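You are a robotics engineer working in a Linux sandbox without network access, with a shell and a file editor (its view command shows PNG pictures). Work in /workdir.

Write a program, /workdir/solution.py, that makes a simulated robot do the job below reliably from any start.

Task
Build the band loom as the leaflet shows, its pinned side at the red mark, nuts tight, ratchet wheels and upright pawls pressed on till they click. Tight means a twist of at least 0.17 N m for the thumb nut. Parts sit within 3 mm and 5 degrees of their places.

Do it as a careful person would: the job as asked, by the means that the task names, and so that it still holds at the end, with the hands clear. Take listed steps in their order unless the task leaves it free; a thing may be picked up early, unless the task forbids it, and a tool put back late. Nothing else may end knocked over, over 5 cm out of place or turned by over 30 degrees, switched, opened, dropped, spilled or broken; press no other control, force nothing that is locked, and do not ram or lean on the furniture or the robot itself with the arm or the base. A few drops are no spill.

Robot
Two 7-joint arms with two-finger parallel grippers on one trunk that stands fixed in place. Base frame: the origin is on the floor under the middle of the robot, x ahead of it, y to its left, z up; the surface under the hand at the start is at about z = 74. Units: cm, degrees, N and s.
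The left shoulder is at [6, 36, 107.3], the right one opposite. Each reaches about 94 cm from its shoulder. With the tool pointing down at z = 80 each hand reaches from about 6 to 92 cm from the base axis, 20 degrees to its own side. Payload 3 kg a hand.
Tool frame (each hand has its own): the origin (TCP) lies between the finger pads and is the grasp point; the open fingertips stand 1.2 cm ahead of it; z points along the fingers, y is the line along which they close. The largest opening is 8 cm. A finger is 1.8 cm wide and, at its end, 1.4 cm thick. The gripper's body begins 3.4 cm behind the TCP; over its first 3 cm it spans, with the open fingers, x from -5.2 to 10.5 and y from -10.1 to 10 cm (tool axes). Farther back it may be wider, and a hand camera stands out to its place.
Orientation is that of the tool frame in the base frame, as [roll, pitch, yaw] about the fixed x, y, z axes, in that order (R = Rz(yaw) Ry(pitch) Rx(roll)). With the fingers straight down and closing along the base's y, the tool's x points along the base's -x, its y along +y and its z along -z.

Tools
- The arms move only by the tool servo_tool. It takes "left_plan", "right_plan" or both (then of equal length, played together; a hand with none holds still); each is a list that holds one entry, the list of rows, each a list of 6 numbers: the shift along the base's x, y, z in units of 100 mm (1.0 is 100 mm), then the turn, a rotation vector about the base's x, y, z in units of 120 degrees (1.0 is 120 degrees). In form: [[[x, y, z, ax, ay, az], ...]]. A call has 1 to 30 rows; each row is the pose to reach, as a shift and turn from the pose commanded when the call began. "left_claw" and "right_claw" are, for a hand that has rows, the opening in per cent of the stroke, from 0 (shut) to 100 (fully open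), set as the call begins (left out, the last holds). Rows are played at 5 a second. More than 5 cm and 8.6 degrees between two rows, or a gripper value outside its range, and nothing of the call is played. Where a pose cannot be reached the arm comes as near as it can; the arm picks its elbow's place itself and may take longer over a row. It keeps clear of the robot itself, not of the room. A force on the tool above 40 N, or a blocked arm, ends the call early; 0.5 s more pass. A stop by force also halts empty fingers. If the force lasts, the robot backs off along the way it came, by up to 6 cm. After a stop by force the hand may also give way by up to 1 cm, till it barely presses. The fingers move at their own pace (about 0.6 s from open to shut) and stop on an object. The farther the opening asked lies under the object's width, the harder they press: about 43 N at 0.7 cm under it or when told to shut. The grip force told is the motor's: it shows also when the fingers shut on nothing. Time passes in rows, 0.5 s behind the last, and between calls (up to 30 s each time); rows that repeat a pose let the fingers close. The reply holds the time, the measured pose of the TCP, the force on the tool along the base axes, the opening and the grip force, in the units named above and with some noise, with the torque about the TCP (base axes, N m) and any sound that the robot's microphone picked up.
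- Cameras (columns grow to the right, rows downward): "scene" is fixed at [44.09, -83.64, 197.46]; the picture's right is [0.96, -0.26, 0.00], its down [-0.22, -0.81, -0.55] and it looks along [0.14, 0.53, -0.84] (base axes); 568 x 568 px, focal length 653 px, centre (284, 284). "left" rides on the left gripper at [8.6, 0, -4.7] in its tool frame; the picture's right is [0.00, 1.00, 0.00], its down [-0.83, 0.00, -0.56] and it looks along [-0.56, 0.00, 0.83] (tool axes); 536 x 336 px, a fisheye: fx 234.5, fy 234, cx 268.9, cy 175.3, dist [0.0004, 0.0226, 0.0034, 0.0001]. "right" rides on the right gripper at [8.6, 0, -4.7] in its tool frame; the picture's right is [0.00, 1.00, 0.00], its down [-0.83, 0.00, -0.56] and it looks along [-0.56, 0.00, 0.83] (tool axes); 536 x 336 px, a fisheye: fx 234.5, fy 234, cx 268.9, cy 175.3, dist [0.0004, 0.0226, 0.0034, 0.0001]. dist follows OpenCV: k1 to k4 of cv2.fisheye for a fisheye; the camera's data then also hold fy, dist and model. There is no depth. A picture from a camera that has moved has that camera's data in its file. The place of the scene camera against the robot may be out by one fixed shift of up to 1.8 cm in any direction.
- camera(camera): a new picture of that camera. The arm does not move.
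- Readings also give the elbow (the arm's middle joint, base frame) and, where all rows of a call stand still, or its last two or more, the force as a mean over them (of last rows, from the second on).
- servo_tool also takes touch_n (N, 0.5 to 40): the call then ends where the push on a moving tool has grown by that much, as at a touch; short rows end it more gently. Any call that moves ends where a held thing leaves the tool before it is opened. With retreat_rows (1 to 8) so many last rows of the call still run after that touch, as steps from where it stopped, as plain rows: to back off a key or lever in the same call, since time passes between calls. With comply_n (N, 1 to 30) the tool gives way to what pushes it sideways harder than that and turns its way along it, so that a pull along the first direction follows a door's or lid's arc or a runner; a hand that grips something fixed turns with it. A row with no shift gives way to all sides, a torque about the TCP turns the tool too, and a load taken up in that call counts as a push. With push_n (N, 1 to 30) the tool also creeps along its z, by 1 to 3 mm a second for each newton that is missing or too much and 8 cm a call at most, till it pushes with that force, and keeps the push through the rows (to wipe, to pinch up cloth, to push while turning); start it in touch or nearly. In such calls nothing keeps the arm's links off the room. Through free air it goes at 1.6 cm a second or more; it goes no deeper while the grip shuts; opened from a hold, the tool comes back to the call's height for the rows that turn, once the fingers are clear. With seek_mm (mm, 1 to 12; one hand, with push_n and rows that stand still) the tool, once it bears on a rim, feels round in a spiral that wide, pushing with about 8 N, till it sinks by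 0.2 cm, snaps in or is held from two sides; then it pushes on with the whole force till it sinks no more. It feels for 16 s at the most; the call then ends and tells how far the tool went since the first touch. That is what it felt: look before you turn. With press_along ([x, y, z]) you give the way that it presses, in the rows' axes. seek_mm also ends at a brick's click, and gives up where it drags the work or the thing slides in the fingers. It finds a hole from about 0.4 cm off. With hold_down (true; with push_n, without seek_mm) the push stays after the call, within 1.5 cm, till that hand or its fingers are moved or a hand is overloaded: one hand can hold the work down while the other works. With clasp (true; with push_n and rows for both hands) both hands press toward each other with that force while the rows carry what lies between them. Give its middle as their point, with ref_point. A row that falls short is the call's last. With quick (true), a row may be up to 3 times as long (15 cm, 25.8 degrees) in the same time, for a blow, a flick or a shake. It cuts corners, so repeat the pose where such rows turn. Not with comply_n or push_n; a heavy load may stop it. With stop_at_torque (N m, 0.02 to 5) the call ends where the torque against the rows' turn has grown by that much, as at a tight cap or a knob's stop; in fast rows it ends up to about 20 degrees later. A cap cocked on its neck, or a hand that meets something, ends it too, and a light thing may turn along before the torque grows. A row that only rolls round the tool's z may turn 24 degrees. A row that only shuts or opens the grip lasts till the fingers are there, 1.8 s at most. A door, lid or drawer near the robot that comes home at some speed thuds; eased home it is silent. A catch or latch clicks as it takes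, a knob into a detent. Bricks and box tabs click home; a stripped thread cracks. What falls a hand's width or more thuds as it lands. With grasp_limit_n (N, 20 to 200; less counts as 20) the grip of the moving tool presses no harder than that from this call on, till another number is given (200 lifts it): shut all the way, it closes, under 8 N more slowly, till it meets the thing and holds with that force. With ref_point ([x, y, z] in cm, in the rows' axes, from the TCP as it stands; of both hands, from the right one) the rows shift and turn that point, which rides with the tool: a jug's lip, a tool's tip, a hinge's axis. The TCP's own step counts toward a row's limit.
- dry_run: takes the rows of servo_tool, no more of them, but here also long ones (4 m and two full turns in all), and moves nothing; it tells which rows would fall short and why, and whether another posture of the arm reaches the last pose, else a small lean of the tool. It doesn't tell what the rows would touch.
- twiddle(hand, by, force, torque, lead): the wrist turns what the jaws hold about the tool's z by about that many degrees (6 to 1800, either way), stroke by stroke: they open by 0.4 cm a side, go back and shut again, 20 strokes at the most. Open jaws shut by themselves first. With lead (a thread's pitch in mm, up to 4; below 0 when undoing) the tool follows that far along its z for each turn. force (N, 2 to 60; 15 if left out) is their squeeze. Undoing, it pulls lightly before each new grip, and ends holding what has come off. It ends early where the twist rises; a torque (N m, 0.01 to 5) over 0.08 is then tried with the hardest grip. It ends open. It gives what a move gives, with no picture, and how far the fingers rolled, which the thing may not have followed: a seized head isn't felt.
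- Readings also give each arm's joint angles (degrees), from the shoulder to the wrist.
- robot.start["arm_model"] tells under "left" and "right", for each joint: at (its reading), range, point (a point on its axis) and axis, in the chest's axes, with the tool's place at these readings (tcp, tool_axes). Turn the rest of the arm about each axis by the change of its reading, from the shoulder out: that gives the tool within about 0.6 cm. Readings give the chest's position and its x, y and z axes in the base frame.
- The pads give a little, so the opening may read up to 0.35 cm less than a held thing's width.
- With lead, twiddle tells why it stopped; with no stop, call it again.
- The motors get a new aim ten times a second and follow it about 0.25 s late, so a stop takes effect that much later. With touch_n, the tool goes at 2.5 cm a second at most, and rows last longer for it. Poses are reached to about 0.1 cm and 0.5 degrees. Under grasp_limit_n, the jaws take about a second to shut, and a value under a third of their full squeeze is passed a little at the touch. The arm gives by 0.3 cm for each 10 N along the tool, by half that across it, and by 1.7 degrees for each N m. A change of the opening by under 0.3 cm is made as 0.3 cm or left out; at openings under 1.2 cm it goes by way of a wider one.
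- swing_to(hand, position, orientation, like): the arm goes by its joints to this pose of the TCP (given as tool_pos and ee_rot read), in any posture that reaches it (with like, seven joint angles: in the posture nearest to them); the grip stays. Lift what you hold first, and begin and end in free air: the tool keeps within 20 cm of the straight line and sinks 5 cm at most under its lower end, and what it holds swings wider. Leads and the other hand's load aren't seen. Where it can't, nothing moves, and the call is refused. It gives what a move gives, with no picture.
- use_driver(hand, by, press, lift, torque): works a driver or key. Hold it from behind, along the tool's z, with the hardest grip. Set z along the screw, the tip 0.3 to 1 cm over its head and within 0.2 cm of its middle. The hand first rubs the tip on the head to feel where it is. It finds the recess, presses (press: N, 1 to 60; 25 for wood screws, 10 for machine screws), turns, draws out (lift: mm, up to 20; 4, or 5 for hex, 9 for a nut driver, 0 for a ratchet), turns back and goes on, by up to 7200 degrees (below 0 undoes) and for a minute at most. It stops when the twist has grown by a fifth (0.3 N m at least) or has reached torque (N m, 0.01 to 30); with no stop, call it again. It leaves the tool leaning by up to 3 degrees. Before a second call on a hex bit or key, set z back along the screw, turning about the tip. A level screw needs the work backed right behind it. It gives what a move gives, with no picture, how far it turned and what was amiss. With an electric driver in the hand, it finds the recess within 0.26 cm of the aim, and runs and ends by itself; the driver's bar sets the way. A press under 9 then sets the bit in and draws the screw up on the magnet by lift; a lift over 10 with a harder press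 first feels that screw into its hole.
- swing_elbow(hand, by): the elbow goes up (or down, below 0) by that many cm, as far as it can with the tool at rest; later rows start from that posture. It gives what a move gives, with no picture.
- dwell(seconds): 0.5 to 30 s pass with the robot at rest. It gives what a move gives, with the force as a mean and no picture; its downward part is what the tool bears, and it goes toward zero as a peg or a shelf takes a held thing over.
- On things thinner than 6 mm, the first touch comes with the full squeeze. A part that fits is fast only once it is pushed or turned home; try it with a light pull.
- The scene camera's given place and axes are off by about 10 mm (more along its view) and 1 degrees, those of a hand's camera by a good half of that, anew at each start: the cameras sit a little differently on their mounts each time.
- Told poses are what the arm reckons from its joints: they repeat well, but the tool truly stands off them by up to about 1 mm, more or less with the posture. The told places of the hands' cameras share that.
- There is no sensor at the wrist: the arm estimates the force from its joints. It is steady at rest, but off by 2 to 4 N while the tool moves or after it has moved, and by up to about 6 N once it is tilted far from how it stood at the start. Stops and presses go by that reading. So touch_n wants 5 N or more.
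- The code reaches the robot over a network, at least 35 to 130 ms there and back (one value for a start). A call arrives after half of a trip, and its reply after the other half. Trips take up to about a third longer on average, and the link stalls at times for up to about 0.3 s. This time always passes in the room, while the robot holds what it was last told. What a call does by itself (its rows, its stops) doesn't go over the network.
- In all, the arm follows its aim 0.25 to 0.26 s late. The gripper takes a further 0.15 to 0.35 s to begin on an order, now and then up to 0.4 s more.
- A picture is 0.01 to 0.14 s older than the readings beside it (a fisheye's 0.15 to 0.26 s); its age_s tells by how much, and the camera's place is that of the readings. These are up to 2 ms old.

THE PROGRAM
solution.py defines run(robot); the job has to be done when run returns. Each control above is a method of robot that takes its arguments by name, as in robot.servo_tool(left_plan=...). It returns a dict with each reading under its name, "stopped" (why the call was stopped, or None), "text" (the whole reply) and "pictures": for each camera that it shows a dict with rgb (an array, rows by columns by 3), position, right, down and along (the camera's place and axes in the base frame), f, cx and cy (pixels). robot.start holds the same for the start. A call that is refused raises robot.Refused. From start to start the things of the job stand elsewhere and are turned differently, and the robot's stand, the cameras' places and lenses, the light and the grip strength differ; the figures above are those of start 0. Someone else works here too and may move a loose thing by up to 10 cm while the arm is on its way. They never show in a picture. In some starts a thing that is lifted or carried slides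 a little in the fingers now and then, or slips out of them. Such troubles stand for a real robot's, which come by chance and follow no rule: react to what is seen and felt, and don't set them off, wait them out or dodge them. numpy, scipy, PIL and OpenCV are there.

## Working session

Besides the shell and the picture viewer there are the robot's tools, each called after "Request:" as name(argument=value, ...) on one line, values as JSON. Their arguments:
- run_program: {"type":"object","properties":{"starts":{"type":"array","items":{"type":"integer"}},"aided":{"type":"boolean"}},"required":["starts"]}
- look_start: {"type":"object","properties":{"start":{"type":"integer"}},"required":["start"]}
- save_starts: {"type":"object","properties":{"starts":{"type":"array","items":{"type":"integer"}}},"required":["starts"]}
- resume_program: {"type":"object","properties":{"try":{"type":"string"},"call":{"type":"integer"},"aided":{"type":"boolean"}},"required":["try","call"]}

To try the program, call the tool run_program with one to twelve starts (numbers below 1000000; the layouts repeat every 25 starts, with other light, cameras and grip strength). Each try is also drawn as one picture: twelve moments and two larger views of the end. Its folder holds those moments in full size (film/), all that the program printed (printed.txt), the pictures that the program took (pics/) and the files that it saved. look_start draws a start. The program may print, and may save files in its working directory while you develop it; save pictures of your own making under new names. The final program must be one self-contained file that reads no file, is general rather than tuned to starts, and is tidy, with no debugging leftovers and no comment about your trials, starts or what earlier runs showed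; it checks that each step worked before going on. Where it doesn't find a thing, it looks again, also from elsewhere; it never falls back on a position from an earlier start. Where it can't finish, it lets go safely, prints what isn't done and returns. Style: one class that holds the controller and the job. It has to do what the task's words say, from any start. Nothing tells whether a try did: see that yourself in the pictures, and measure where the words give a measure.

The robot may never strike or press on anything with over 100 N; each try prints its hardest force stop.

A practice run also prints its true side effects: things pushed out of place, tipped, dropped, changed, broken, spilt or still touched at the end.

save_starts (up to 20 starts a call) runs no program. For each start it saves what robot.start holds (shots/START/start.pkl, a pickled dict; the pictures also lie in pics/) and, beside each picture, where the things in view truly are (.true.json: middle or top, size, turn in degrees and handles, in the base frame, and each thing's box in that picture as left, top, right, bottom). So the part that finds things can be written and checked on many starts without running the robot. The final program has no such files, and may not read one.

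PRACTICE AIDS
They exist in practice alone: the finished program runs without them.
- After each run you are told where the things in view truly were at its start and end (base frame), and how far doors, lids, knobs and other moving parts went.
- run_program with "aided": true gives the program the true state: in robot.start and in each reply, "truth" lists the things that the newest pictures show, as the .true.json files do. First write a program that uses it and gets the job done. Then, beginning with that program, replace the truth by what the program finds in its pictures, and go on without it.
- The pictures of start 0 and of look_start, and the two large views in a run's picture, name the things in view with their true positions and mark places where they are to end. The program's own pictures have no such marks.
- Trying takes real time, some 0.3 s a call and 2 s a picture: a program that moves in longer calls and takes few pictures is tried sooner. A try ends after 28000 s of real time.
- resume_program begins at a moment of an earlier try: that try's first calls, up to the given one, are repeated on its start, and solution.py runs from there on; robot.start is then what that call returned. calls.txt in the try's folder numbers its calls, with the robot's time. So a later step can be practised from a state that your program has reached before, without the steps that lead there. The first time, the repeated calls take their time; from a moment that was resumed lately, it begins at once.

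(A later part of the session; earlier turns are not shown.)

```bash
cd /workdir && cat dev_tail.py mk.py && cat src/a_geometry.py src/f_arms.py src/d_fit.py
```

```text
# ======== development harness
import pickle, time, os, traceback
DEV = Record(calls=0, t0=time.process_time(), n=0, saved=-1)
CONFIG = __CONFIG__
say = print
LOG = open('log.txt', 'w', buffering=1)


def print(*a):
    say(*a, file=LOG)
    if str(a[0]).startswith(('Mishap', 'Not done', 'The loom')):
        say('#%d' % DEV.calls, a[0][:110])
        if a[0].startswith('Mishap') and CONFIG.get('strict') and 'slipped' not in a[0]:
            raise SystemExit


class Counting:
    def __init__(self, robot):
        self._r, self.start, self.Refused = robot, robot.start, robot.Refused

    def __getattr__(self, name):
        def call(**k):
            DEV.calls += 1
            r = getattr(self._r, name)(**k)
            opts = {a: b for a, b in k.items() if not a.endswith('_plan')}
            if name not in ('camera', 'dwell') and (CONFIG.get('verbose') and opts or r.get('stopped') or name != 'servo_tool'):
                hs = [h for h in HANDS if h + '_plan' in k or k.get('hand') == h]
                print('   #%d %s %s stop=%s %s' % (DEV.calls, name, opts, (r.get('stopped') or '-')[:CONFIG.get('text') and 400 or 70], ' '.join(
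                    '%s p%s F%s w%.2f' % (h[0], r.get(h + '_tool_pos'), r.get(h + '_force'), r.get(h + '_width', 0)) for h in hs)))
            if name not in ('camera', 'dwell'):
                extra = [l for l in r.get('text', '').split('\n') if l.strip() and not l.strip().startswith(('left', 'right', 't:', 'chest'))]
                if extra and (CONFIG.get('text') or name != 'servo_tool' or 'push_n' in k or any(w in ' '.join(extra).lower() for w in ('sound', 'click', 'thud', 'short', 'crack'))):
                    print('   #%d TEXT %s' % (DEV.calls, ' | '.join(extra)[:500]))
            return r
        return call


def rnd(a, n=2):
    return np.round(np.asarray(a, float), n).tolist()


def draw(view, things, which, name):
    im = cv2.resize(np.ascontiguousarray(view.rgb[:, :, ::-1]), None, fx=2, fy=2, interpolation=cv2.INTER_CUBIC)
    for w in which:
        t = trace(view, things, w, w.pose)
        if t is not None:
            f, c = nearest_edge(t.change, np.zeros(len(t.weight)), 2.0)
            for p, ff, cc in zip(t.pixels, f, c):
                cv2.circle(im, tuple(np.rint(((p + .5) * 2 - .5) * 16).astype(int)), 10, (0, 255, 0) if abs(ff) < .8 and cc > .3 else (255, 0, 255), -1, cv2.LINE_AA, 4)
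    cv2.imwrite(name, im)


_fit, _colour_share = fit, colour_share


def fit(views, things, groups, spread, rough=None, mounts=()):
    before = [g[0].pose.copy() for g in groups]
    if len(views) < 5 and CONFIG.get('save') and DEV.saved != DEV.calls:
        for v in views:
            v.__dict__.pop('tints', None)
        slim = [Record(**{k: x for k, x in v.__dict__.items() if k not in ('image', 'shades')}, shades=[Record(pose=s.pose, shape=s.shape) for s in v.shades]) for v in views]
        DEV.saved = DEV.calls
        pickle.dump((slim, things, groups, spread, rough), open('fit_%03d_%d.pkl' % (DEV.calls, DEV.n), 'wb'))
    out = _fit(views, things, groups, spread, rough, mounts)
    if len(views) < 5:
        for g, b, o in zip(groups, before, out):
            print('   #%d fit%d %s share %.2f n%.0f step %s' % (DEV.calls, DEV.n, getattr(g[0], 'kind', None) or 'held ' + g[-1].kind, o.share, o.support, rnd(gap(np.eye(4), inverse(b) @ g[0].pose))))
        if CONFIG.get('save'):
            for i, v in enumerate(views):
                draw(v, things, [t for g in groups for t in g], 'fit_%03d_%d_%d.jpg' % (DEV.calls, DEV.n, i))
        DEV.n += 1
    return out


def colour_share(views, things, thing):
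    out = _colour_share(views, things, thing)
    print('   #%d colour %s %.2f n%d' % (DEV.calls, thing.kind, *out))
    return out


class Dev(LoomBuilder):
    def save(self, tag):
        state = {k: v for k, v in self.__dict__.items() if k != 'robot'}
        state['readings'] = {k: v for k, v in self.readings.items() if k != 'pictures'}
        pickle.dump((state, DEV.calls), open('ck_%s.pkl' % tag, 'wb'))
        print('== %s: call %d t=%.0f cpu=%.0f' % (tag, DEV.calls, self.readings['t'], time.process_time() - DEV.t0))
        if CONFIG.get('until') == tag:
            raise SystemExit

    def survey(self):
        if not self.things:
            super().survey()

    def prepare_site(self):
        if not hasattr(self, 'sited'):
            self.save('site')
            super().prepare_site()
            self.sited = 0

    def assemble(self, action, kind, seat):
        k = [i for i, s in enumerate(STEPS) if s[2] is seat][0]
        if k >= self.sited:
            self.save('%02d' % k)
            print('   step', action, kind)
            super().assemble(action, kind, seat)
            self.sited = k + 1

    def find_again(self, hand, thing, **k):
        old = thing.pose.copy()
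        print('   FIND AGAIN', thing.kind)
        super().find_again(hand, thing, **k)
        print('   found %s moved %s' % (thing.kind, rnd(gap(old, thing.pose), 1)))

    def misfit(self, views, part):
        off, share = super().misfit(views, part)
        print('   #%d misfit %s %s share %.2f' % (DEV.calls, part.kind, rnd(off), share))
        return off, share

    def refit_load(self, hand, views):
        old = self.load[hand].held
        super().refit_load(hand, views)
        step = gap(np.eye(4), self.load[hand].held @ inverse(old))
        print('   #%d held %s %s%s' % (DEV.calls, self.load[hand].part.kind, rnd(step), ' SLID' if np.abs(step[:3]).max() > 0.3 or np.abs(step[3:]).max() > 1.5 else ''))

    def pick(self, part, plan):
        t = part.pose @ plan.take
        print('   pick %s %s at %s z%s cost %.1f -> %s' % (part.kind, plan.hand, rnd(t[:3, 3], 1), rnd(t[:3, 2]), plan.cost, rnd(plan.goal[:3, 3], 1)))
        return super().pick(part, plan)

    def seated(self, hand, seat):
        p = self.load[hand].part
        print('   seated %s off %s' % (p.kind, rnd(gap(np.eye(4), inverse(self.base.pose @ seat) @ p.pose)[:3])))
        return super().seated(hand, seat)

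    def line_up(self, hand, goal, way):
        n = DEV.calls
        super().line_up(hand, goal, way)
        print('   #%d lined up in %d: miss %s' % (DEV.calls, DEV.calls - n, rnd(gap(self.load[hand].part.pose, goal), 3)))


def run(robot):
    robot = Counting(robot)
    if CONFIG.get('from'):
        b = Dev.__new__(Dev)
        state, DEV.calls = pickle.load(open('/workdir/runs/' + CONFIG['from'], 'rb'))
        b.__dict__.update(state)
        b.robot = robot
        if 'sited' in CONFIG:
            b.sited = int(CONFIG['sited'])
        if not hasattr(b.table, 'outline'):
            b.table = Record(outline=b.table, clutter=np.zeros((0, 2)))
        for t in b.things:
            t.shape = SHAPES[t.kind]
    else:
        b = Dev(robot)
    try:
        if CONFIG.get('script'):
            exec(open('/workdir/' + CONFIG['script']).read(), globals() | {'b': b})
        else:
            b.build()
        b.save('end')
    except SystemExit:
        pass
    except Exception:
        print('FAILED')
        traceback.print_exc(limit=-6, file=LOG)
        say('FAILED', getattr(b, 'sited', None), traceback.format_exc().strip().split('\n')[-1][:200])
        b.save('fail')
import glob,sys
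src=''.join(open(f).read() for f in sorted(glob.glob('/workdir/src/*.py')))
if len(sys.argv)>1 and sys.argv[1]=='final': pass
else:
    cfg=dict(a.split('=') if '=' in a else (a,1) for a in sys.argv[1:])
    src+=open('/workdir/dev_tail.py').read().replace('__CONFIG__',repr(cfg))
compile(src,'solution.py','exec')
open('/workdir/solution.py','w').write(src)
"""Builds the band loom of the leaflet with a two-armed robot.

Lengths are cm, forces N, angles degrees. A pose is a 4 x 4 matrix. The loom's frame lies on the
table under the middle of the base: u runs along it, v across it away from the red mark, w up.
"""
from functools import lru_cache
from itertools import islice, product
from types import SimpleNamespace as Record

import cv2
import numpy as np
from scipy.spatial import cKDTree
from scipy.spatial.transform import Rotation

HANDS = ("left", "right")
OTHER = {"left": "right", "right": "left"}
TABLE = 74.0
UP = np.array([0.0, 0.0, 1.0])


# ---------------------------------------------------------------- poses

def shift(x=0.0, y=0.0, z=0.0):
    pose = np.eye(4)
    pose[:3, 3] = x, y, z
    return pose


def turn(x=0.0, y=0.0, z=0.0):
    """The pose of a rotation vector."""
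    pose = np.eye(4)
    pose[:3, :3] = cv2.Rodrigues(np.radians([float(x), float(y), float(z)]))[0]
    return pose


def nudge(step):
    """The pose of a shift and a rotation vector, given as six numbers."""
    return shift(*step[:3]) @ turn(*step[3:6])


def inverse(pose):
    back = np.eye(4)
    back[:3, :3] = pose[:3, :3].T
    back[:3, 3] = -pose[:3, :3].T @ pose[:3, 3]
    return back


def carry(pose, points):
    return np.asarray(points, float) @ pose[:3, :3].T + pose[:3, 3]


def gap(start, end):
    """The shift and the rotation vector, in the outer axes, that lead from one pose to another."""
    spin = Rotation.from_matrix(end[:3, :3] @ start[:3, :3].T).as_rotvec(degrees=True)
    return np.concatenate([end[:3, 3] - start[:3, 3], spin])


def moved(pose, step):
    """The pose after a shift and a turn about its own origin, both in the outer axes."""
    out = pose.copy()
    out[:3, 3] += step[:3]
    if len(step) > 3:
        out[:3, :3] = turn(*step[3:])[:3, :3] @ pose[:3, :3]
    return out


def heading(pose):
    return np.degrees(np.arctan2(pose[1, 0], pose[0, 0]))


def wrap(angle, period=360.0):
    return (angle + period / 2) % period - period / 2


def unit(vectors):
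    vectors = np.asarray(vectors, float)
    return vectors / np.maximum(np.linalg.norm(vectors, axis=-1, keepdims=True), 1e-9)


def lying(x, y, yaw, z=TABLE):
    return shift(x, y, z) @ turn(z=yaw)


def pointing_down(point, yaw=0.0, lean=0.0):
    """A tool pose. At yaw 0 its camera is on the robot's side; a lean tips the fingers away from the camera."""
    return shift(*point) @ turn(z=yaw) @ turn(y=180 - lean)


# ---------------------------------------------------------------- arms

SHOULDER = {"left": np.array([6.0, 36.0, 107.3]), "right": np.array([6.0, -36.0, 107.3])}
SPIN_RANGE = {"left": (-209.0, 119.0), "right": (-119.0, 209.0)}
UPPER_ARM, FOREARM, STRETCH = 32.66, 39.27, 71.6


def wrist(hand, tool):
    """The middle of the wrist as seen from the shoulder, and the level way out to the tool."""
    along = tool[:3, 2]
    flange = tool[:3, 3] - 20.7 * along - SHOULDER[hand]
    out = unit(flange - (flange @ along) * along)
    return flange - 8.8 * out, out


def spin(hand, tool):
    """How far the last joint is turned from where the camera faces the shoulder."""
    out = wrist(hand, tool)[1]
    middle = np.mean(SPIN_RANGE[hand])
    return middle + wrap(np.degrees(np.arctan2(-out @ tool[:3, 1], -out @ tool[:3, 0])) - middle)


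def bearing(hand, point):
    """The heading from the shoulder to a point."""
    return np.degrees(np.arctan2(point[1] - SHOULDER[hand][1], point[0] - SHOULDER[hand][0]))


def reaches(hand, tool, spare=0.0):
    low, high = SPIN_RANGE[hand]
    return np.linalg.norm(wrist(hand, tool)[0]) < STRETCH - spare and low + 8 < spin(hand, tool) < high - 8


def within_reach(hand, tool):
    """The pose drawn in toward the shoulder as far as the arm's length demands."""
    for _ in range(3):
        centre = wrist(hand, tool)[0]
        tool = moved(tool, -unit(centre * (1, 1, 0)) * max(0.0, np.linalg.norm(centre) - STRETCH + 0.3))
    return tool


def stretch_of(hand, start, end, pace=4.5, twist=7.5):
    """Poses from start to end in even steps. A long turn goes the way round that the last joint allows."""
    step, (first, last) = gap(start, end), (bearing(hand, tool[:3, 3]) + spin(hand, tool) for tool in (start, end))
    yaw = last - first if max(start[2, 2], end[2, 2]) < -0.5 else 0.0
    yaw = yaw if abs(yaw) > 90 else 0.0
    step[3:] = gap(start, turn(z=-yaw) @ end)[3:]
    count = int(max(1, np.ceil(np.linalg.norm(step[:3]) / pace), np.ceil((np.linalg.norm(step[3:]) + abs(yaw)) / twist)))
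    return [moved(moved(start, step * share), np.array([0, 0, 0, 0, 0, yaw * share])) for share in np.arange(1, count + 1) / count]

# ---------------------------------------------------------------- fitting shapes to pictures

REACH_PX, STEP_PX = 14.0, 0.5
MOUNT_SPREAD = (0.5, 0.5, 0.9, 0.5, 0.5, 0.5)
OFFSETS = np.arange(-REACH_PX, REACH_PX + STEP_PX / 2, STEP_PX)


def outline(shape, camera):
    """The edge samples of a shape that face a camera at this place in the shape's frame."""
    found = [shape.edges]
    for k in shape.round:
        along = np.eye(3)[shape.axis[k]]
        flat = (camera - shape.middle[k]) * (1 - along)
        radius, distance = shape.half[k] @ (1 - along) / 2, np.linalg.norm(flat)
        if distance > 1.2 * radius:
            for side in (-1, 1):
                out = flat * radius / distance ** 2 + side * np.cross(along, flat / distance) * np.sqrt(1 - (radius / distance) ** 2)
                middle, half = shape.middle[k] + radius * out, shape.half[k] * along
                edge = line(middle - half, middle + half, flat, -flat, shape.pitch)
                edge[:, 2:] += 1e-3 * out
                found.append(edge[depth_in(shape, edge[:, 0] + 0.004 * out).min(1) > 0])
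    edges = np.concatenate(found)
    return edges[(((camera - edges[:, :1]) * edges[:, 2:]).sum(2) > 0).any(1)]


def hidden(points, camera, things, own=None, grow=0.12):
    """Which points the things hide from a camera. A thing has a shape and a pose."""
    shut = np.zeros(len(points), bool)
    for thing in things:
        shape, back = thing.shape, inverse(thing.pose)
        start = carry(back, camera)
        way = carry(back, points) - start
        bounds = Record(middle=(shape.low + shape.high)[None] / 2, half=(shape.high - shape.low)[None] / 2, axis=np.array([-1]))
        near = np.flatnonzero(~shut & (ray_hits(bounds, start, way, grow)[:, 0] < 1))
        if len(near):
            hit = ray_hits(shape, start, way[near], -0.003 if thing is own else grow).min(1)
            shut[near] = (1 - hit) * np.linalg.norm(way[near], axis=1) > (0.05 if thing is own else 4 * grow)
    return shut


def trace(view, things, thing, frame):
    """The visible edge samples of a thing in a view, how sharply the picture changes across each, and how
    they move with a step of the frame or of the camera."""
    shape, pose = thing.shape, thing.pose
    camera = eye(view)
    edges = outline(shape, carry(inverse(pose), camera[:3, 3]))
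    to_camera = inverse(camera) @ pose
    pixels = to_pixels(view, carry(to_camera, edges[:, 0]))
    keep = in_picture(view, pixels)
    keep[keep] = ~hidden(carry(pose, edges[keep, 0]), camera[:3, 3], view.shades + things, thing)
    edges, pixels = edges[keep], pixels[keep]
    if len(edges) < 4:
        return None
    local = carry(to_camera, edges[:, 0])
    slopes = np.stack([to_pixels(view, local + 1e-3 * axis) - pixels for axis in np.eye(3)], 2) / 1e-3
    along = np.einsum("nij,nj->ni", slopes, edges[:, 1] @ to_camera[:3, :3].T)
    span = np.linalg.norm(along, axis=1) * shape.pitch
    along = unit(along)
    normal = along[:, ::-1] * (1, -1)
    outward = np.einsum("nij,nj->ni", slopes, edges[:, 2:].sum(1) @ to_camera[:3, :3].T)
    normal *= np.where((outward * normal).sum(1) < 0, -1, 1)[:, None]
    weight = np.clip(span / 3, 0.05, 1)
    first, second = cKDTree(pixels).query_pairs(5, output_type="ndarray").T
    apart = np.abs(((pixels[first] - pixels[second]) * normal[first]).sum(1))
    crowded = (apart > 0.5) & (apart < 2.6) & (np.abs((normal[first] * normal[second]).sum(1)) > 0.96)
    weight[np.concatenate([first[crowded], second[crowded]])] *= 0.15
    spots = pixels[:, None] + OFFSETS[:, None] * normal[:, None]
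    colour = sum(sample(view.image, spots + side * along[:, None]) for side in (-1, 0, 1)) / 3
    change = np.zeros(colour.shape[:2])
    change[:, 1:-1] = np.linalg.norm(colour[:, 2:] - colour[:, :-2], axis=2)
    pull = np.einsum("ni,nij->nj", normal, slopes)
    to_frame = inverse(frame) @ camera
    own = pull @ to_frame[:3, :3].T
    return Record(pixels=pixels, weight=weight, change=change, view=view,
                  by_thing=np.hstack([own, np.radians(np.cross(carry(to_frame, local), own))]),
                  by_camera=-np.hstack([pull, np.radians(np.cross(local, pull))]))


def nearest_edge(change, expected, window):
    """For each sample the offset of the best edge near the expected one, and how clear that edge is."""
    peak = np.zeros_like(change)
    peak[:, 1:-1] = change[:, 1:-1] * (change[:, 1:-1] >= change[:, :-2]) * (change[:, 1:-1] > change[:, 2:])
    merit = np.sqrt(peak) * np.maximum(0, 1 - ((OFFSETS - expected[:, None]) / window) ** 2)
    rows, best = np.arange(len(change)), np.clip(merit.argmax(1), 2, len(OFFSETS) - 3)
    before, top, after = (change[rows, best + k] for k in (-2, 0, 2))
    fine = np.clip((before - after) / np.minimum(before - 2 * top + after, -1e-6), -1, 1)
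    return OFFSETS[best] + fine * STEP_PX, np.clip((top - 2.5) / 8, 0, 1) * (merit.max(1) > 0)


def search(change, weight, slope, spread, tries=1500):
    """The step of the unknowns, within about twice their spread, that lays the samples on the most edges."""
    chosen = np.random.default_rng(0).choice(len(weight), min(len(weight), 300), replace=False, p=weight / weight.sum())
    change, slope = np.sqrt(change[chosen]).astype(np.float32), slope[chosen] * spread
    chance = np.random.default_rng(1)
    best, rows = np.zeros((1, len(spread))), np.arange(len(chosen))
    reach = np.sqrt((slope ** 2).sum(1).mean())
    for scale in (1.0, 0.4, 0.15):
        blur = np.clip(0.3 * reach * scale, 0.3, 2.0) / STEP_PX
        smooth = cv2.GaussianBlur(change, (2 * int(2 * blur) + 3, 1), blur)
        smooth -= smooth.mean(1, keepdims=True)
        smooth[:, [0, -1]] = 0
        pool = np.vstack([best, best[chance.integers(len(best), size=tries)] + scale * chance.normal(size=(tries, len(spread)))])
        index = np.clip(np.rint((pool @ slope.T + REACH_PX) / STEP_PX).astype(int), 0, len(OFFSETS) - 1)
        merit = smooth[rows, index].mean(1) - 0.004 * (pool ** 2).sum(1)
        best = pool[np.argsort(-merit)[:8]]
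    return best[0] * spread


def settle(change, weight, slope, spread, offset, start, windows):
    """Robust least squares for a step of the unknowns. The prior lies at -offset with the given spread."""
    step = start
    for window in windows:
        found, clear = nearest_edge(change, slope @ step, window)
        for _ in range(3):
            miss = found - slope @ step
            trust = weight * clear / (1 + (miss / (0.25 * window)) ** 2) ** 2 / 0.8 ** 2
            normal = slope.T @ (slope * trust[:, None]) + np.diag(spread ** -2.0)
            step = np.linalg.solve(normal, slope.T @ (trust * found) - offset / spread ** 2)
    return step, (np.abs(found - slope @ step) < 1.0) * clear, np.sqrt(np.diag(np.linalg.inv(normal)))


def fit(views, things, groups, spread, rough=None, mounts=()):
    """Moves each group of things, as one body, till its edges lie on those in the views. Spread tells how far
    off each group may be, rough how far to search for it first. Camera mounts that are given are corrected
    too; once no search is needed, the fingertips in the pictures help with that.
    Gives for each group the share of its edges that were found, their number and the doubt that is left."""
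    spreads = np.concatenate([spread] * len(groups) + [MOUNT_SPREAD] * len(mounts))
    total = np.zeros(len(spreads))
    for stage, windows in enumerate([(6, 4), (4, 2.5), (2.5, 1.5)][0 if mounts or rough is not None else 1:]):
        traces = [(k, trace(view, things, thing, group[0].pose)) for k, group in enumerate(groups) for thing in group for view in views]
        if mounts and rough is None:
            traces += [(-1, trace(view, [], view.shades[0], view.tool)) for view in views]
        traces = [(k, t) for k, t in traces if t is not None]
        if not traces:
            return [Record(share=0.0, support=0.0, doubt=np.array(spread)) for _ in groups]
        change, weight = np.vstack([t.change for _, t in traces]), np.concatenate([t.weight for _, t in traces])
        owner = np.concatenate([np.full(len(t.weight), k) for k, t in traces])
        slope = np.vstack([np.hstack([t.by_thing * (j == k) for j in range(len(groups))]
                                     + [t.by_camera * (t.view.mount is mount) for mount in mounts]) for k, t in traces])
        start = np.zeros(len(spreads))
        if stage == 0 and rough is not None:
            wide = np.concatenate([rough] * len(groups) + [MOUNT_SPREAD] * len(mounts))
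            start = search(change, weight, slope, wide)
            total -= start
        step, met, doubt = settle(change, weight, slope, spreads, total, start, windows)
        total += step
        for group, own in zip(groups, step.reshape(-1, 6)):
            put_at(group, group[0].pose @ nudge(own))
        for mount, own in zip(mounts, step.reshape(-1, 6)[len(groups):]):
            mount.pose = mount.pose @ nudge(own)
    return [Record(share=met @ (weight * (owner == k)) / max(weight @ (owner == k), 1e-6), support=met @ (weight * (owner == k)),
                   doubt=doubt[6 * k:6 * k + 6]) for k in range(len(groups))]


def best_fit(views, things, group, starts, spread, rough):
    """Fits a group from each of some poses, and keeps the fit that finds the most edges."""
    tries = []
    for start in starts:
        put_at(group, start)
        tries.append((fit(views, things, [group], spread, rough)[0], group[0].pose))
    found, pose = max(tries, key=lambda pair: pair[0].share)
    put_at(group, pose)
    return found
```

```bash
cd /workdir && cat src/b_shapes.py src/c_camera.py
```

```text
# ---------------------------------------------------------------- shapes

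def block(u, v, w, stuff, axis=-1):
    """A box or, with an axis, the cylinder that fills it. A single number is a half width."""
    spans = [(-s, s) if np.isscalar(s) else sorted(s) for s in (u, v, w)]
    return np.array([s[0] for s in spans]), np.array([s[1] for s in spans]), axis, stuff


def around(middle, half):
    return middle - half, middle + half


def between(end, cuts):
    """The stretches of -end .. end that lie between the cuts."""
    marks = [-end] + [m for cut in sorted(cuts) for m in cut] + [end]
    return list(zip(marks[::2], marks[1::2]))


def depth_in(shape, points):
    """How far points lie outside each solid of a shape (below 0: inside); points by solids."""
    off = np.ascontiguousarray(points.T)[:, None, :] - shape.middle.T[:, :, None]
    out = np.abs(off) - shape.half.T[:, :, None]
    for k in np.flatnonzero(shape.axis >= 0):
        a, b = (shape.axis[k] + 1) % 3, (shape.axis[k] + 2) % 3
        out[a, k] = np.hypot(off[a, k], off[b, k]) - shape.half[k, a]
        out[b, k] = -9.0
    return (np.sqrt((np.maximum(out, 0) ** 2).sum(0)) + np.minimum(out.max(0), 0)).T


def ray_hits(shape, start, way, grow=0.0):
    """Where rays enter each solid of a shape, in lengths of their way (inf: a miss); rays by solids."""
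    way = np.where(np.abs(way) < 1e-9, 1e-9, way)
    half = shape.half + grow
    near = np.empty((len(way), len(half)))
    far = np.empty_like(near)
    for a in range(3):
        centre = (shape.middle[:, a] - start[..., a, None]) / way[:, a, None]
        width = half[:, a] / np.abs(way[:, a, None])
        near = centre - width if a == 0 else np.maximum(near, centre - width)
        far = centre + width if a == 0 else np.minimum(far, centre + width)
    for k in np.flatnonzero(shape.axis >= 0):
        ab = [(shape.axis[k] + 1) % 3, (shape.axis[k] + 2) % 3]
        flat, off = way[:, ab], shape.middle[k, ab] - start[..., ab]
        square = (flat ** 2).sum(1)
        centre = (flat * off).sum(1) / square
        room = half[k, ab[0]] ** 2 - (off ** 2).sum(-1) + centre ** 2 * square
        width = np.sqrt(np.maximum(room, 0) / square)
        near[:, k] = np.where(room > 0, np.maximum(near[:, k], centre - width), np.inf)
        far[:, k] = np.minimum(far[:, k], centre + width)
    return np.where((near < far) & (far > 0), near, np.inf)


def steps(low, high, pitch):
    count = max(1, int(round((high - low) / pitch)))
    return low + (np.arange(count) + 0.5) * (high - low) / count


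def rim(middle, radius, axis, side, pitch, sign=1, arc=(0, 360)):
    """Edge samples round a circle: point, tangent and the outward normals of the two faces that meet there."""
    a, b, c = np.eye(3)[[(axis + 1) % 3, (axis + 2) % 3, axis]]
    angle = steps(*np.radians(arc), min(pitch / radius, 0.5))[:, None]
    out = np.cos(angle) * a + np.sin(angle) * b
    return np.stack([middle + radius * out, np.cross(c, out), sign * out, np.tile(side * c, (len(out), 1))], 1)


def line(start, end, first, second, pitch):
    """Edge samples along a straight edge, in the form that rim gives."""
    start, end = np.array(start, float), np.array(end, float)
    share = steps(0, 1, pitch / np.linalg.norm(end - start))[:, None]
    rest = [np.tile(unit(v), (len(share), 1)) for v in (end - start, first, second)]
    return np.stack([start + share * (end - start)] + rest, 1)


def skin(shape):
    """Points spread over the faces of a shape's solids, for collision checks."""
    found = []
    for middle, half, axis in zip(shape.middle, shape.half, shape.axis):
        marks = [np.linspace(-1, 1, int(2 * h / 0.9) + 2 + 2 * (axis not in (-1, a))) for a, h in enumerate(half)]
        points = np.stack(np.meshgrid(*marks), -1).reshape(-1, 3)
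        points = points[np.abs(points).max(1) == 1]
        if axis >= 0:
            flat = points * (np.arange(3) != axis)
            points += flat * (np.abs(flat).max(1) / np.maximum(np.linalg.norm(flat, axis=1), 1e-9) - 1)[:, None]
        found.append(middle + points * half)
    return np.concatenate(found)


def make_shape(solids, extra=(), pitch=0.2, plain=()):
    """Joins solids to a shape and samples its edges. Solids listed in plain only fill space."""
    low, high, axis, stuff = (np.array(column) for column in zip(*solids))
    shape = Record(middle=(low + high) / 2, half=(high - low) / 2, axis=axis, stuff=stuff, pitch=pitch,
                   low=low.min(0), high=high.max(0))
    shape.round = [k for k in np.flatnonzero(axis >= 0) if k not in plain]
    edges = list(extra)
    for k in set(range(len(solids))) - set(plain):
        if axis[k] >= 0:
            found = [rim(shape.middle[k] + side * shape.half[k] * np.eye(3)[axis[k]],
                         shape.half[k, (axis[k] + 1) % 3], axis[k], side, pitch) for side in (-1, 1)]
        else:
            found = []
            for a in range(3):
                along, b, c = np.eye(3)[[a, (a + 1) % 3, (a + 2) % 3]]
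                for first, second in ((b, c), (b, -c), (-b, c), (-b, -c)):
                    corner = shape.middle[k] + shape.half[k] * (first + second)
                    found.append(line(corner - shape.half[k] * along, corner + shape.half[k] * along,
                                      first, second, pitch))
        found = np.concatenate(found)
        covered = sum(depth_in(shape, found[:, 0] + 0.004 * (i * found[:, 2] + j * found[:, 3])).min(1) < 0
                      for i, j in ((1, 1), (1, -1), (-1, 1)))
        edges.append(found[covered == 0])
    shape.edges = np.concatenate(edges) if edges else np.zeros((0, 4, 3))
    shape.skin = skin(shape)
    return shape


SLAB, ROW, STUD_U, STUD_TOP = 2.0, 4.75, 15.0, 13.0
PANEL_TOP = SLAB + 8.5
RAIL_TOP = PANEL_TOP + 1.2
BOARD_U, BEAM_U, ROLLER_U, PIN_U = 12.2, 9.8, 4.8, 6.8
BEAM_W, ROLLER_W, PIN_W = PANEL_TOP - 0.77, PANEL_TOP - 0.55, PANEL_TOP - 3.9
STUDS = [(u, v) for v in (ROW, -ROW) for u in (-STUD_U, STUD_U)]


def base_shape():
    rows, holes = [around(v, 0.8) for v in (-ROW, ROW)], [around(u, 2.05) for u in (-8, 8)]
    solids = [block(16.5, v, (0.2, SLAB), "brown") for v in between(7, rows)]
    solids += [block(u, v, (0.2, SLAB), "brown") for u in between(16.5, holes) for v in rows]
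    solids += [block(5, (-7.03, -6.02), (0.2, SLAB + 0.03), "red")]
    for u, v in STUDS:
        solids += [block(around(u, 0.28), around(v, 0.28), (SLAB, STUD_TOP - 1.3), "dull", 2),
                   block(around(u, 0.26), around(v, 0.26), (STUD_TOP - 1.3, STUD_TOP), "steel", 2)]
    return make_shape(solids, pitch=0.3)


def panel_shape(pinned):
    grooves = [around(-BOARD_U, 0.45), around(0, 0.35), around(BOARD_U, 0.45)]
    notches = {around(s * u, half): depth for s in (-1, 1) for u, half, depth in ((BEAM_U, 0.65, 1.3), (ROLLER_U, 0.5, 0.95))}
    solids = [block(u, 0.75, (0, 8.5), "pale") for u in between(13.5, grooves + list(notches))]
    solids += [block(u, (-0.75, 0.25), (0, 8.5), "pale") for u in grooves]
    solids += [block(u, 0.75, (0, 8.5 - depth), "pale") for u, depth in notches.items()]
    solids += [block(around(u, 2), 0.75, (-1.4, 0), "pale") for u in (-8, 8)]
    if pinned:
        solids += [block(around(u, 0.2), (-1.75, -0.75), around(PIN_W - SLAB, 0.2), "brass", 1) for u in (-PIN_U, PIN_U)]
    return make_shape(solids)


def heddle_shape():
    solids = [block(0.3, 4.45, (0, 8.3), "teal"), block(0.3, 3.85, (8.3, 14.1), "teal"),
              block(0.3, 2.2, (14.1, 14.9), "teal"), block(0.3, 0.8, (14.9, 15.5), "teal")]
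    extra = []
    for u in (-0.3, 0.3):
        for side in (-1, 1):
            extra += [line((u, side * 3.85, 8.5), (u, side * 3.85, 13.8), (u, 0, 0), (0, side, 0), 0.2),
                      line((u, side * 3.5, 14.35), (u, side * 1.0, 15.4), (u, 0, 0), (0, side * 0.42, 1), 0.2)]
    return make_shape(solids, extra, plain=(1, 2, 3))


def beam_shape(radius, bands):
    solids = [block(radius, v, radius, stuff, 1) for v, stuff in bands]
    solids += [block(radius - 0.1, 3.9, radius - 0.1, "pale", 1), block(0.5, 5.5, 0.5, "pale", 1),
               block(0.3, (-7.0, -5.5), 0.3, "steel", 1)]
    return make_shape(solids)


def rail_shape():
    holes = [rim(np.array([u, 0, w]), 0.38, 2, side, 0.15, -1) for u in (-STUD_U, STUD_U) for w, side in ((0, -1), (1.2, 1))]
    return make_shape([block(16.2, 0.75, (0, 1.2), "brown")], holes)


def nut_shape():
    holes = [rim(np.array([0, 0, w]), 0.33, 2, side, 0.12, -1) for w, side in ((0, -1), (1.2, 1))]
    return make_shape([block(1.2, 1.2, (0.3, 1.2), "brass", 2), block(0.7, 0.7, (0, 0.3), "brass", 2)], holes, 0.12, plain=(1,))


def wheel_shape():
    corners = [radius * turn(z=middle + angle)[:3, 0] for middle in np.arange(0, 360, 22.5)
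               for radius, angle in ((2.15, -9.0), (2.4, -2.0), (2.4, 2.0), (2.15, 9.0))]
    teeth = [line(a + w * UP, b + w * UP, np.cross(b - a, UP), side * UP, 0.15)
             for a, b in zip(corners, corners[1:] + corners[:1]) for w, side in ((0, -1), (0.8, 1))]
    return make_shape([block(2.15, 2.15, (0, 0.8), "black", 2), block(1.18, 1.18, (0.8, 2.3), "black", 2)], teeth, 0.15, plain=(0,))


def pawl_shape():
    wide, narrow, length = 0.9, 0.45, 3.2
    slope = np.degrees(np.arcsin((wide - narrow) / length))
    solids = [block(around(length * s, wide + (narrow - wide) * s), wide + (narrow - wide) * s, (0, 1.2), "red", 2)
              for s in np.linspace(0, 1, 8)]
    extra = []
    for w, side in ((0, -1), (1.2, 1)):
        extra += [rim(np.array([0, 0, w]), wide, 2, side, 0.12, arc=(90 - slope, 270 + slope)),
                  rim(np.array([length, 0, w]), narrow, 2, side, 0.12, arc=(slope - 90, 90 - slope)),
                  rim(np.array([0, 0, w]), 0.25, 2, side, 0.12, -1)]
        for s in (-1, 1):
            out = np.array([np.sin(np.radians(slope)), s * np.cos(np.radians(slope)), 0])
            extra.append(line((0, 0, w) + wide * out, (length, 0, w) + narrow * out, out, (0, 0, side), 0.12))
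    shape = make_shape(solids, extra, 0.12, plain=range(8))
    shape.round = [0, 7]
    return shape


def cradle_shape():
    notches = [around(u, half) for u, half in ((-8.3, 0.73), (-2.3, 0.73), (3.7, 0.56), (8.7, 0.56))]
    solids = [block(10.7, 5.5, (0.2, 0.4), "grey")]
    for v in (around(-ROW, 0.75), around(ROW, 0.75)):
        solids += [block(10.7, v, (0.4, 2.4), "grey")] + [block(u, v, (2.4, 3.4), "grey") for u in between(10.7, notches)]
    return make_shape(solids, pitch=0.3)


def make_shapes():
    stripes = zip(np.linspace(-3, 3, 8), np.linspace(-3, 3, 8)[1:], "red pale red blue red pale red".split())
    return {"base": base_shape(), "pinned": panel_shape(True), "plain": panel_shape(False),
            "board": make_shape([block(0.4, 4.45, (0, 5), "orange")]), "heddle": heddle_shape(),
            "roller": make_shape([block(0.7, 3.9, 0.7, "orange", 1), block(0.4, 5.5, 0.4, "orange", 1)]),
            "warp": beam_shape(1.9, [((a, b), stuff) for a, b, stuff in stripes]),
            "cloth": beam_shape(1.5, [(3.0, "blue")]), "rail": rail_shape(), "nut": nut_shape(),
            "wheel": wheel_shape(), "pawl": pawl_shape(), "cradle": cradle_shape(),
            "panel rack": make_shape([block(11, 5.5, (0.2, 1.6), "grey")], pitch=0.3),
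            "board rack": make_shape([block(6.25, 5.25, (0.2, 2.2), "grey")], pitch=0.3)}


SHAPES = make_shapes()


@lru_cache
def hand_shape(width):
    """The gripper in its tool frame, with the fingers this far apart; the first six solids are the fingers."""
    solids = []
    for side in (-1, 1):
        inner = side * width / 2
        solids += [block(0.9, (inner, inner + side * 1.45), (-0.7, 1.2), "hand"),
                   block(1.0, (inner + side * 0.6, inner + side * 2.2), (-2.0, -0.7), "hand"),
                   block(1.1, (inner + side * 0.6, inner + side * 2.7), (-3.4, -2.0), "hand")]
    solids += [block(2.0, 10.1, (-4.6, -3.4), "hand"), block(2.5, 10.3, (-6.5, -4.6), "hand"),
               block(3.2, 10.3, (-11.5, -6.5), "hand"), block((-5.3, -2.0), 1.7, (-8.4, -4.3), "hand"),
               block((7.2, 11.2), 1.7, (-8.4, -4.4), "hand"), block((2.5, 7.2), 0.8, (-10.0, -6.5), "hand"),
               block(4.6, (-4.6, 9.6), (-17.0, -11.5), "hand"), block(5.5, 5.5, (-27.0, -17.0), "hand", 2)]
    return make_shape(solids, plain=range(len(solids)))


@lru_cache
def finger_shade(width):
    """What the hand's own camera sees of the hand, with the clear edges of the fingertips."""
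    solids, edges = [block(2.2, 10.1, (-6.0, -3.2), "hand")], []
    for side in (-1, 1):
        pad, back, outer = (side * (width / 2 + thick) for thick in (0.0, 0.91, 1.4))
        solids += [block(0.88, (pad, outer), (-0.8, 0.88), "hand"),
                   block(1.1, (pad + side * 0.4, pad + side * 2.7), (-3.4, -0.7), "hand")]
        edges += [line((0.88, y, -0.45), (0.88, y, 0.75), (1, 0, 0), (0, side, 0), 0.12) for y in (back, outer)]
        edges += [line((0.88, pad + side * 0.15, 0.88), (0.88, outer - side * 0.1, 0.88), (1, 0, 0), (0, 0, 1), 0.12)]
    return make_shape(solids, edges, 0.12, plain=range(len(solids)))

# ---------------------------------------------------------------- cameras

def to_pixels(view, local):
    """The pixels of points given in the camera's own axes."""
    if view.dist is None:
        scale = 1 / np.maximum(local[..., 2], 1e-3)
    else:
        across = np.maximum(np.hypot(local[..., 0], local[..., 1]), 1e-9)
        angle = np.arctan2(across, local[..., 2])
        scale = angle * np.polyval(np.append(view.dist[::-1], 1), angle ** 2) / across
    return local[..., :2] * scale[..., None] * view.focus + view.centre


def to_rays(view, pixels):
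    """Unit rays, in the camera's own axes, through pixels."""
    flat = (np.asarray(pixels, float) - view.centre) / view.focus
    if view.dist is None:
        return unit(np.concatenate([flat, np.ones(flat.shape[:-1] + (1,))], -1))
    bent = np.maximum(np.linalg.norm(flat, axis=-1, keepdims=True), 1e-9)
    angle = bent
    for _ in range(6):
        angle = bent / np.polyval(np.append(view.dist[::-1], 1), angle ** 2)
    return np.concatenate([flat / bent * np.sin(angle), np.cos(angle)], -1)


def eye(view):
    """The pose of the camera that took a view."""
    return view.tool @ view.mount.pose


def project(view, points):
    return to_pixels(view, carry(inverse(eye(view)), points))


def on_level(view, pixels, height):
    """Where the rays through pixels meet a level plane."""
    camera = eye(view)
    way = to_rays(view, pixels) @ camera[:3, :3].T
    return camera[:3, 3] + way * ((height - camera[2, 3]) / np.minimum(way[..., 2:], -1e-3))


def sample(image, pixels, border=cv2.BORDER_REPLICATE):
    pixels = pixels.astype(np.float32)
    return cv2.remap(image, pixels[..., 0], pixels[..., 1], cv2.INTER_LINEAR, borderMode=border)


def in_picture(view, pixels, margin=4):
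    rows, columns = view.rgb.shape[:2]
    inside = ((pixels > margin) & (pixels < (columns - 1 - margin, rows - 1 - margin))).all(-1)
    return inside if view.dist is None else inside & (np.linalg.norm(pixels - view.centre, axis=-1) < 262 - margin)
```

```bash
cd /workdir && cat src/e_find.py; python3 mk.py save strict; ls runs | tail -20; df -h /workdir | tail -1
```

```text
# ---------------------------------------------------------------- finding things by colour

# Means and spreads of log red/green, log blue/green and log brightness, all against the table's colour.
TINTS = {"table": ((0.0, 0.0, -0.1), (0.06, 0.06, 0.35)), "brown": ((0.41, -0.08, -0.15), (0.08, 0.07, 0.3)),
         "red": ((1.25, 0.1, 0.25), (0.3, 0.1, 0.35)), "orange": ((0.6, -0.24, 0.0), (0.09, 0.09, 0.35)),
         "blue": ((-0.45, 0.72, 0.05), (0.17, 0.17, 0.35)), "pale": ((0.29, -0.22, 0.3), (0.06, 0.08, 0.3)),
         "teal": ((-0.5, 0.12, -0.4), (0.2, 0.07, 0.35)), "black": ((0.12, 0.1, -1.1), (0.09, 0.09, 0.3)),
         "grey": ((0.13, 0.1, 0.2), (0.05, 0.05, 0.35)), "brass": ((0.34, -0.78, 0.25), (0.12, 0.18, 0.45))}
CELL = 0.3
# The heights in its own frame at which each kind is looked for, and its main colour.
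LOOKS = {"base": ((1.9,), "brown"), "pinned": ((8.2, 4.0), "pale"), "plain": ((8.2, 4.0), "pale"),
         "heddle": ((13.0, 4.0), "teal"), "board": ((4.6, 2.8), "orange"), "warp": ((0.5,), "red"), "cloth": ((0.5,), "blue"),
         "roller": ((0.2,), "orange"), "rail": ((1.0,), "brown"), "wheel": ((0.6,), "black"), "pawl": ((0.9,), "red"),
         "nut": ((0.9,), "brass"), "panel rack": ((), "grey"), "board rack": ((2.1,), "grey"), "cradle": ((3.2,), "grey")}
# The turn about the upright after which a kind looks the same again.
PERIOD = {"board": 180, "heddle": 180, "roller": 180, "rail": 180, "wheel": 22.5, "nut": 15}
# What stands in each rack, and where.
RACKED = {"panel rack": [("pinned", lying(0, -3, 0, 1.8)), ("plain", lying(0, 3, 180, 1.8))],
          "board rack": [("heddle", lying(4.8, 0, 0, 0.4)), ("board", lying(-0.05, 0, 0, 0.4)), ("board", lying(-4.7, 0, 0, 0.4))],
          "cradle": [("warp", lying(-8.3, 0, 0, 2.95)), ("cloth", lying(-2.3, 0, 0, 2.95)),
                     ("roller", lying(3.7, 0, 0, 2.95)), ("roller", lying(8.7, 0, 0, 2.95))]}


def level_grid(box, height, cell=CELL):
    x, y = np.meshgrid(np.arange(box[0], box[1], cell), np.arange(box[2], box[3], cell))
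    return np.stack([x, y, np.full_like(x, height)], -1)


def table_colour(views):
    colours = []
    for view in views:
        pixels = project(view, level_grid((58, 95, -65, 65), TABLE, 1.0))
        colours.append(sample(view.image, pixels)[in_picture(view, pixels)] + 1)
    colours = np.concatenate(colours)
    green = colours[:, 1] / colours[:, 0]
    return np.median(colours[(green > np.percentile(green, 50)) & (green < np.percentile(green, 90))], axis=0)


def tints(view):
    """For each named colour, how likely each pixel is to show it."""
    if not hasattr(view, "tints"):
        log = np.log((cv2.GaussianBlur(view.image, (3, 3), 0.7) + 1) / view.mount.table)
        traits = np.stack([log[..., 0] - log[..., 1], log[..., 2] - log[..., 1], log.max(2)], -1)
        odds = {name: (1 + (((traits - mean) / spread) ** 2).sum(2) / 6) ** -4 for name, (mean, spread) in TINTS.items()}
        total = sum(odds.values()) + 0.003
        view.tints = {name: (value / total).astype(np.float32) for name, value in odds.items()}
    return view.tints


def unexplained(view, things):
    """A mask of the pixels that show none of the things."""
    rows, columns = view.rgb.shape[:2]
    pixels = np.stack(np.meshgrid(np.arange(1, columns, 3), np.arange(1, rows, 3)), -1)
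    camera = eye(view)
    far = carry(camera, 150 * to_rays(view, pixels.reshape(-1, 2)))
    free = in_picture(view, pixels) & ~hidden(far, camera[:3, 3], view.shades + things).reshape(pixels.shape[:2])
    return cv2.resize(free.astype(np.float32), (columns, rows))


def plan_of(views, masks, grid, stuffs):
    """For each colour, how well the views agree that it is found at the points of a grid."""
    sums, total = dict.fromkeys(stuffs, 0.0), 0.1
    for view, mask in zip(views, masks):
        pixels = project(view, grid)
        weight = sample(mask, pixels, cv2.BORDER_CONSTANT) * np.minimum(1, 35 / np.linalg.norm(grid - eye(view)[:3, 3], axis=2)) ** 3
        total = total + weight
        for stuff in stuffs:
            sums[stuff] = sums[stuff] + weight * sample(tints(view)[stuff], pixels)
    return {stuff: (value / total).astype(np.float32) for stuff, value in sums.items()}


def stencil(thing, offset, height, patch):
    """For each colour, the weights that a level cut through a thing gives to a patch of the plan."""
    depth = depth_in(thing.shape, carry(inverse(offset), patch.reshape(-1, 3)) * (1, 1, 0) + (0, 0, height))
    inside, stuff = depth.min(1).reshape(patch.shape[:2]) < 0.02, thing.shape.stuff[depth.argmin(1)].reshape(patch.shape[:2])
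    away = cv2.distanceTransform((~inside).astype(np.uint8), cv2.DIST_L2, 3) * CELL
    cuts = {s: inside & (stuff == s) for s in TINTS if (inside & (stuff == s)).sum() > 8}
    weights = {s: cut / cut.sum() / len(cuts) for s, cut in cuts.items()}
    ring = (away > 0.4) & (away < 1.3)
    weights[LOOKS[thing.kind][1]] -= 0.6 * ring / ring.sum()
    return weights


def likeliest(views, others, group, box):
    """The merit and the pose of the place in a box where the colours of a group show best, its first thing
    standing upright at the height it has now. What the other things explain is left out."""
    level = group[0].pose[2, 3]
    offsets = [inverse(group[0].pose) @ thing.pose for thing in group]
    size = max(np.hypot(*carry(offset, thing.shape.skin)[:, :2].T).max() for thing, offset in zip(group, offsets))
    size = np.ceil((size + 1.3) / CELL) * CELL
    patch = level_grid((-size, size + CELL / 2, -size, size + CELL / 2), 0.0)
    masks = [unexplained(view, others) for view in views]
    layers = []
    for thing, offset in zip(group, offsets):
        for height in LOOKS[thing.kind][0]:
            weights = stencil(thing, offset, height, patch)
            grid = level_grid(box, level + offset[2, 3] + height)
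            layers.append([(plan, weights[stuff]) for stuff, plan in plan_of(views, masks, grid, weights).items()])
    best = (-1.0, group[0].pose)
    for yaw in np.arange(0, PERIOD.get(group[0].kind, 360), np.clip(45 / size, 2.5, 10)):
        twist = cv2.getRotationMatrix2D((len(patch) // 2,) * 2, -float(yaw), 1)
        merit = sum(cv2.filter2D(plan, -1, cv2.warpAffine(weights, twist, patch.shape[:2]), borderType=cv2.BORDER_CONSTANT)
                    for layer in layers for plan, weights in layer) / len(layers)
        if merit.max() > best[0]:
            best = (float(merit.max()), lying(*grid.reshape(-1, 3)[merit.argmax(), :2], yaw, level))
    return best


def colour_share(views, things, thing):
    """How much of what the views should show of a thing has the thing's colours, and how many samples tell."""
    shape, found = thing.shape, []
    middle = shape.middle[depth_in(shape, shape.skin).argmin(1)]
    inner = shape.skin + np.clip(middle - shape.skin, -0.2, 0.2)
    for view in views:
        camera, points = eye(view)[:3, 3], carry(thing.pose, inner)
        pixels = project(view, points)
        keep = in_picture(view, pixels) & ~hidden(points, camera, view.shades + [t for t in things if t is not thing])
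        start = carry(inverse(thing.pose), camera)
        stuffs = shape.stuff[ray_hits(shape, start, inner - start).argmin(1)]
        for stuff in set(stuffs[keep]) & set(TINTS):
            found += list(sample(tints(view)[stuff], pixels[None, keep & (stuffs == stuff)])[0])
    return float(np.sum(found) / max(len(found), 1)), len(found)


def pins_seen(views, things, panel):
    """How much brass shows where a panel would have its pins."""
    points = carry(panel.pose, [(u, v, PIN_W - SLAB) for u in (-PIN_U, PIN_U) for v in (-1.2, -1.45, -1.7)])
    others = [thing for thing in things if thing is not panel] + [Record(shape=SHAPES["plain"], pose=panel.pose)]
    found = []
    for view in views:
        pixels = project(view, points)
        keep = in_picture(view, pixels) & ~hidden(points, eye(view)[:3, 3], others + view.shades, grow=0.05)
        found += list(sample(tints(view)["brass"], pixels[None])[0][keep])
    return np.sum(found) / max(len(found), 1)


def table_plan(views, things):
    """The polygon round the table top, and the points in it where something stands that is no part of the job."""
    grid = level_grid((40, 100, -95, 95), TABLE, 0.5)
    agreed = plan_of(views, [unexplained(view, things) for view in views], grid, ["table"])["table"]
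    bare, covered = (cv2.morphologyEx(mask.astype(np.uint8), cv2.MORPH_OPEN, np.ones((5, 5), np.uint8)) for mask in (agreed > 0.5, agreed < 0.2))
    _, labels, sizes, _ = cv2.connectedComponentsWithStats(bare)
    border = cv2.convexHull(grid[labels == 1 + sizes[1:, cv2.CC_STAT_AREA].argmax()][:, :2].astype(np.float32))
    points = grid[covered > 0][:, :2]
    strange = cKDTree(cloud(things)[:, :2]).query(points)[0] > 5
    return Record(outline=border, clutter=points[strange & [cv2.pointPolygonTest(border, tuple(point), True) > 1.5 for point in points]])


def new_thing(kind, pose, rack=None):
    """A thing of the job. Its rack is what it stands in and moves with; the base is the rack of seated parts."""
    return Record(kind=kind, shape=SHAPES[kind], pose=pose, rack=rack)


def put_at(group, pose):
    """Moves a group of things as one body, so that the first has this pose."""
    change = pose @ np.linalg.inv(group[0].pose)
    for thing in group:
        thing.pose = change @ thing.pose
014_start0
015_start0
016_start0
017_start0
018_start0
019_start0
020_start0
021_start0
022_start0
023_start0
024_start0
025_start0
026_start0
027_start28
027_start36
027_start4
027_start5
027_start7
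027_start8
028_start4
/dev/vda        252G  2.6G   79G   4% /
```

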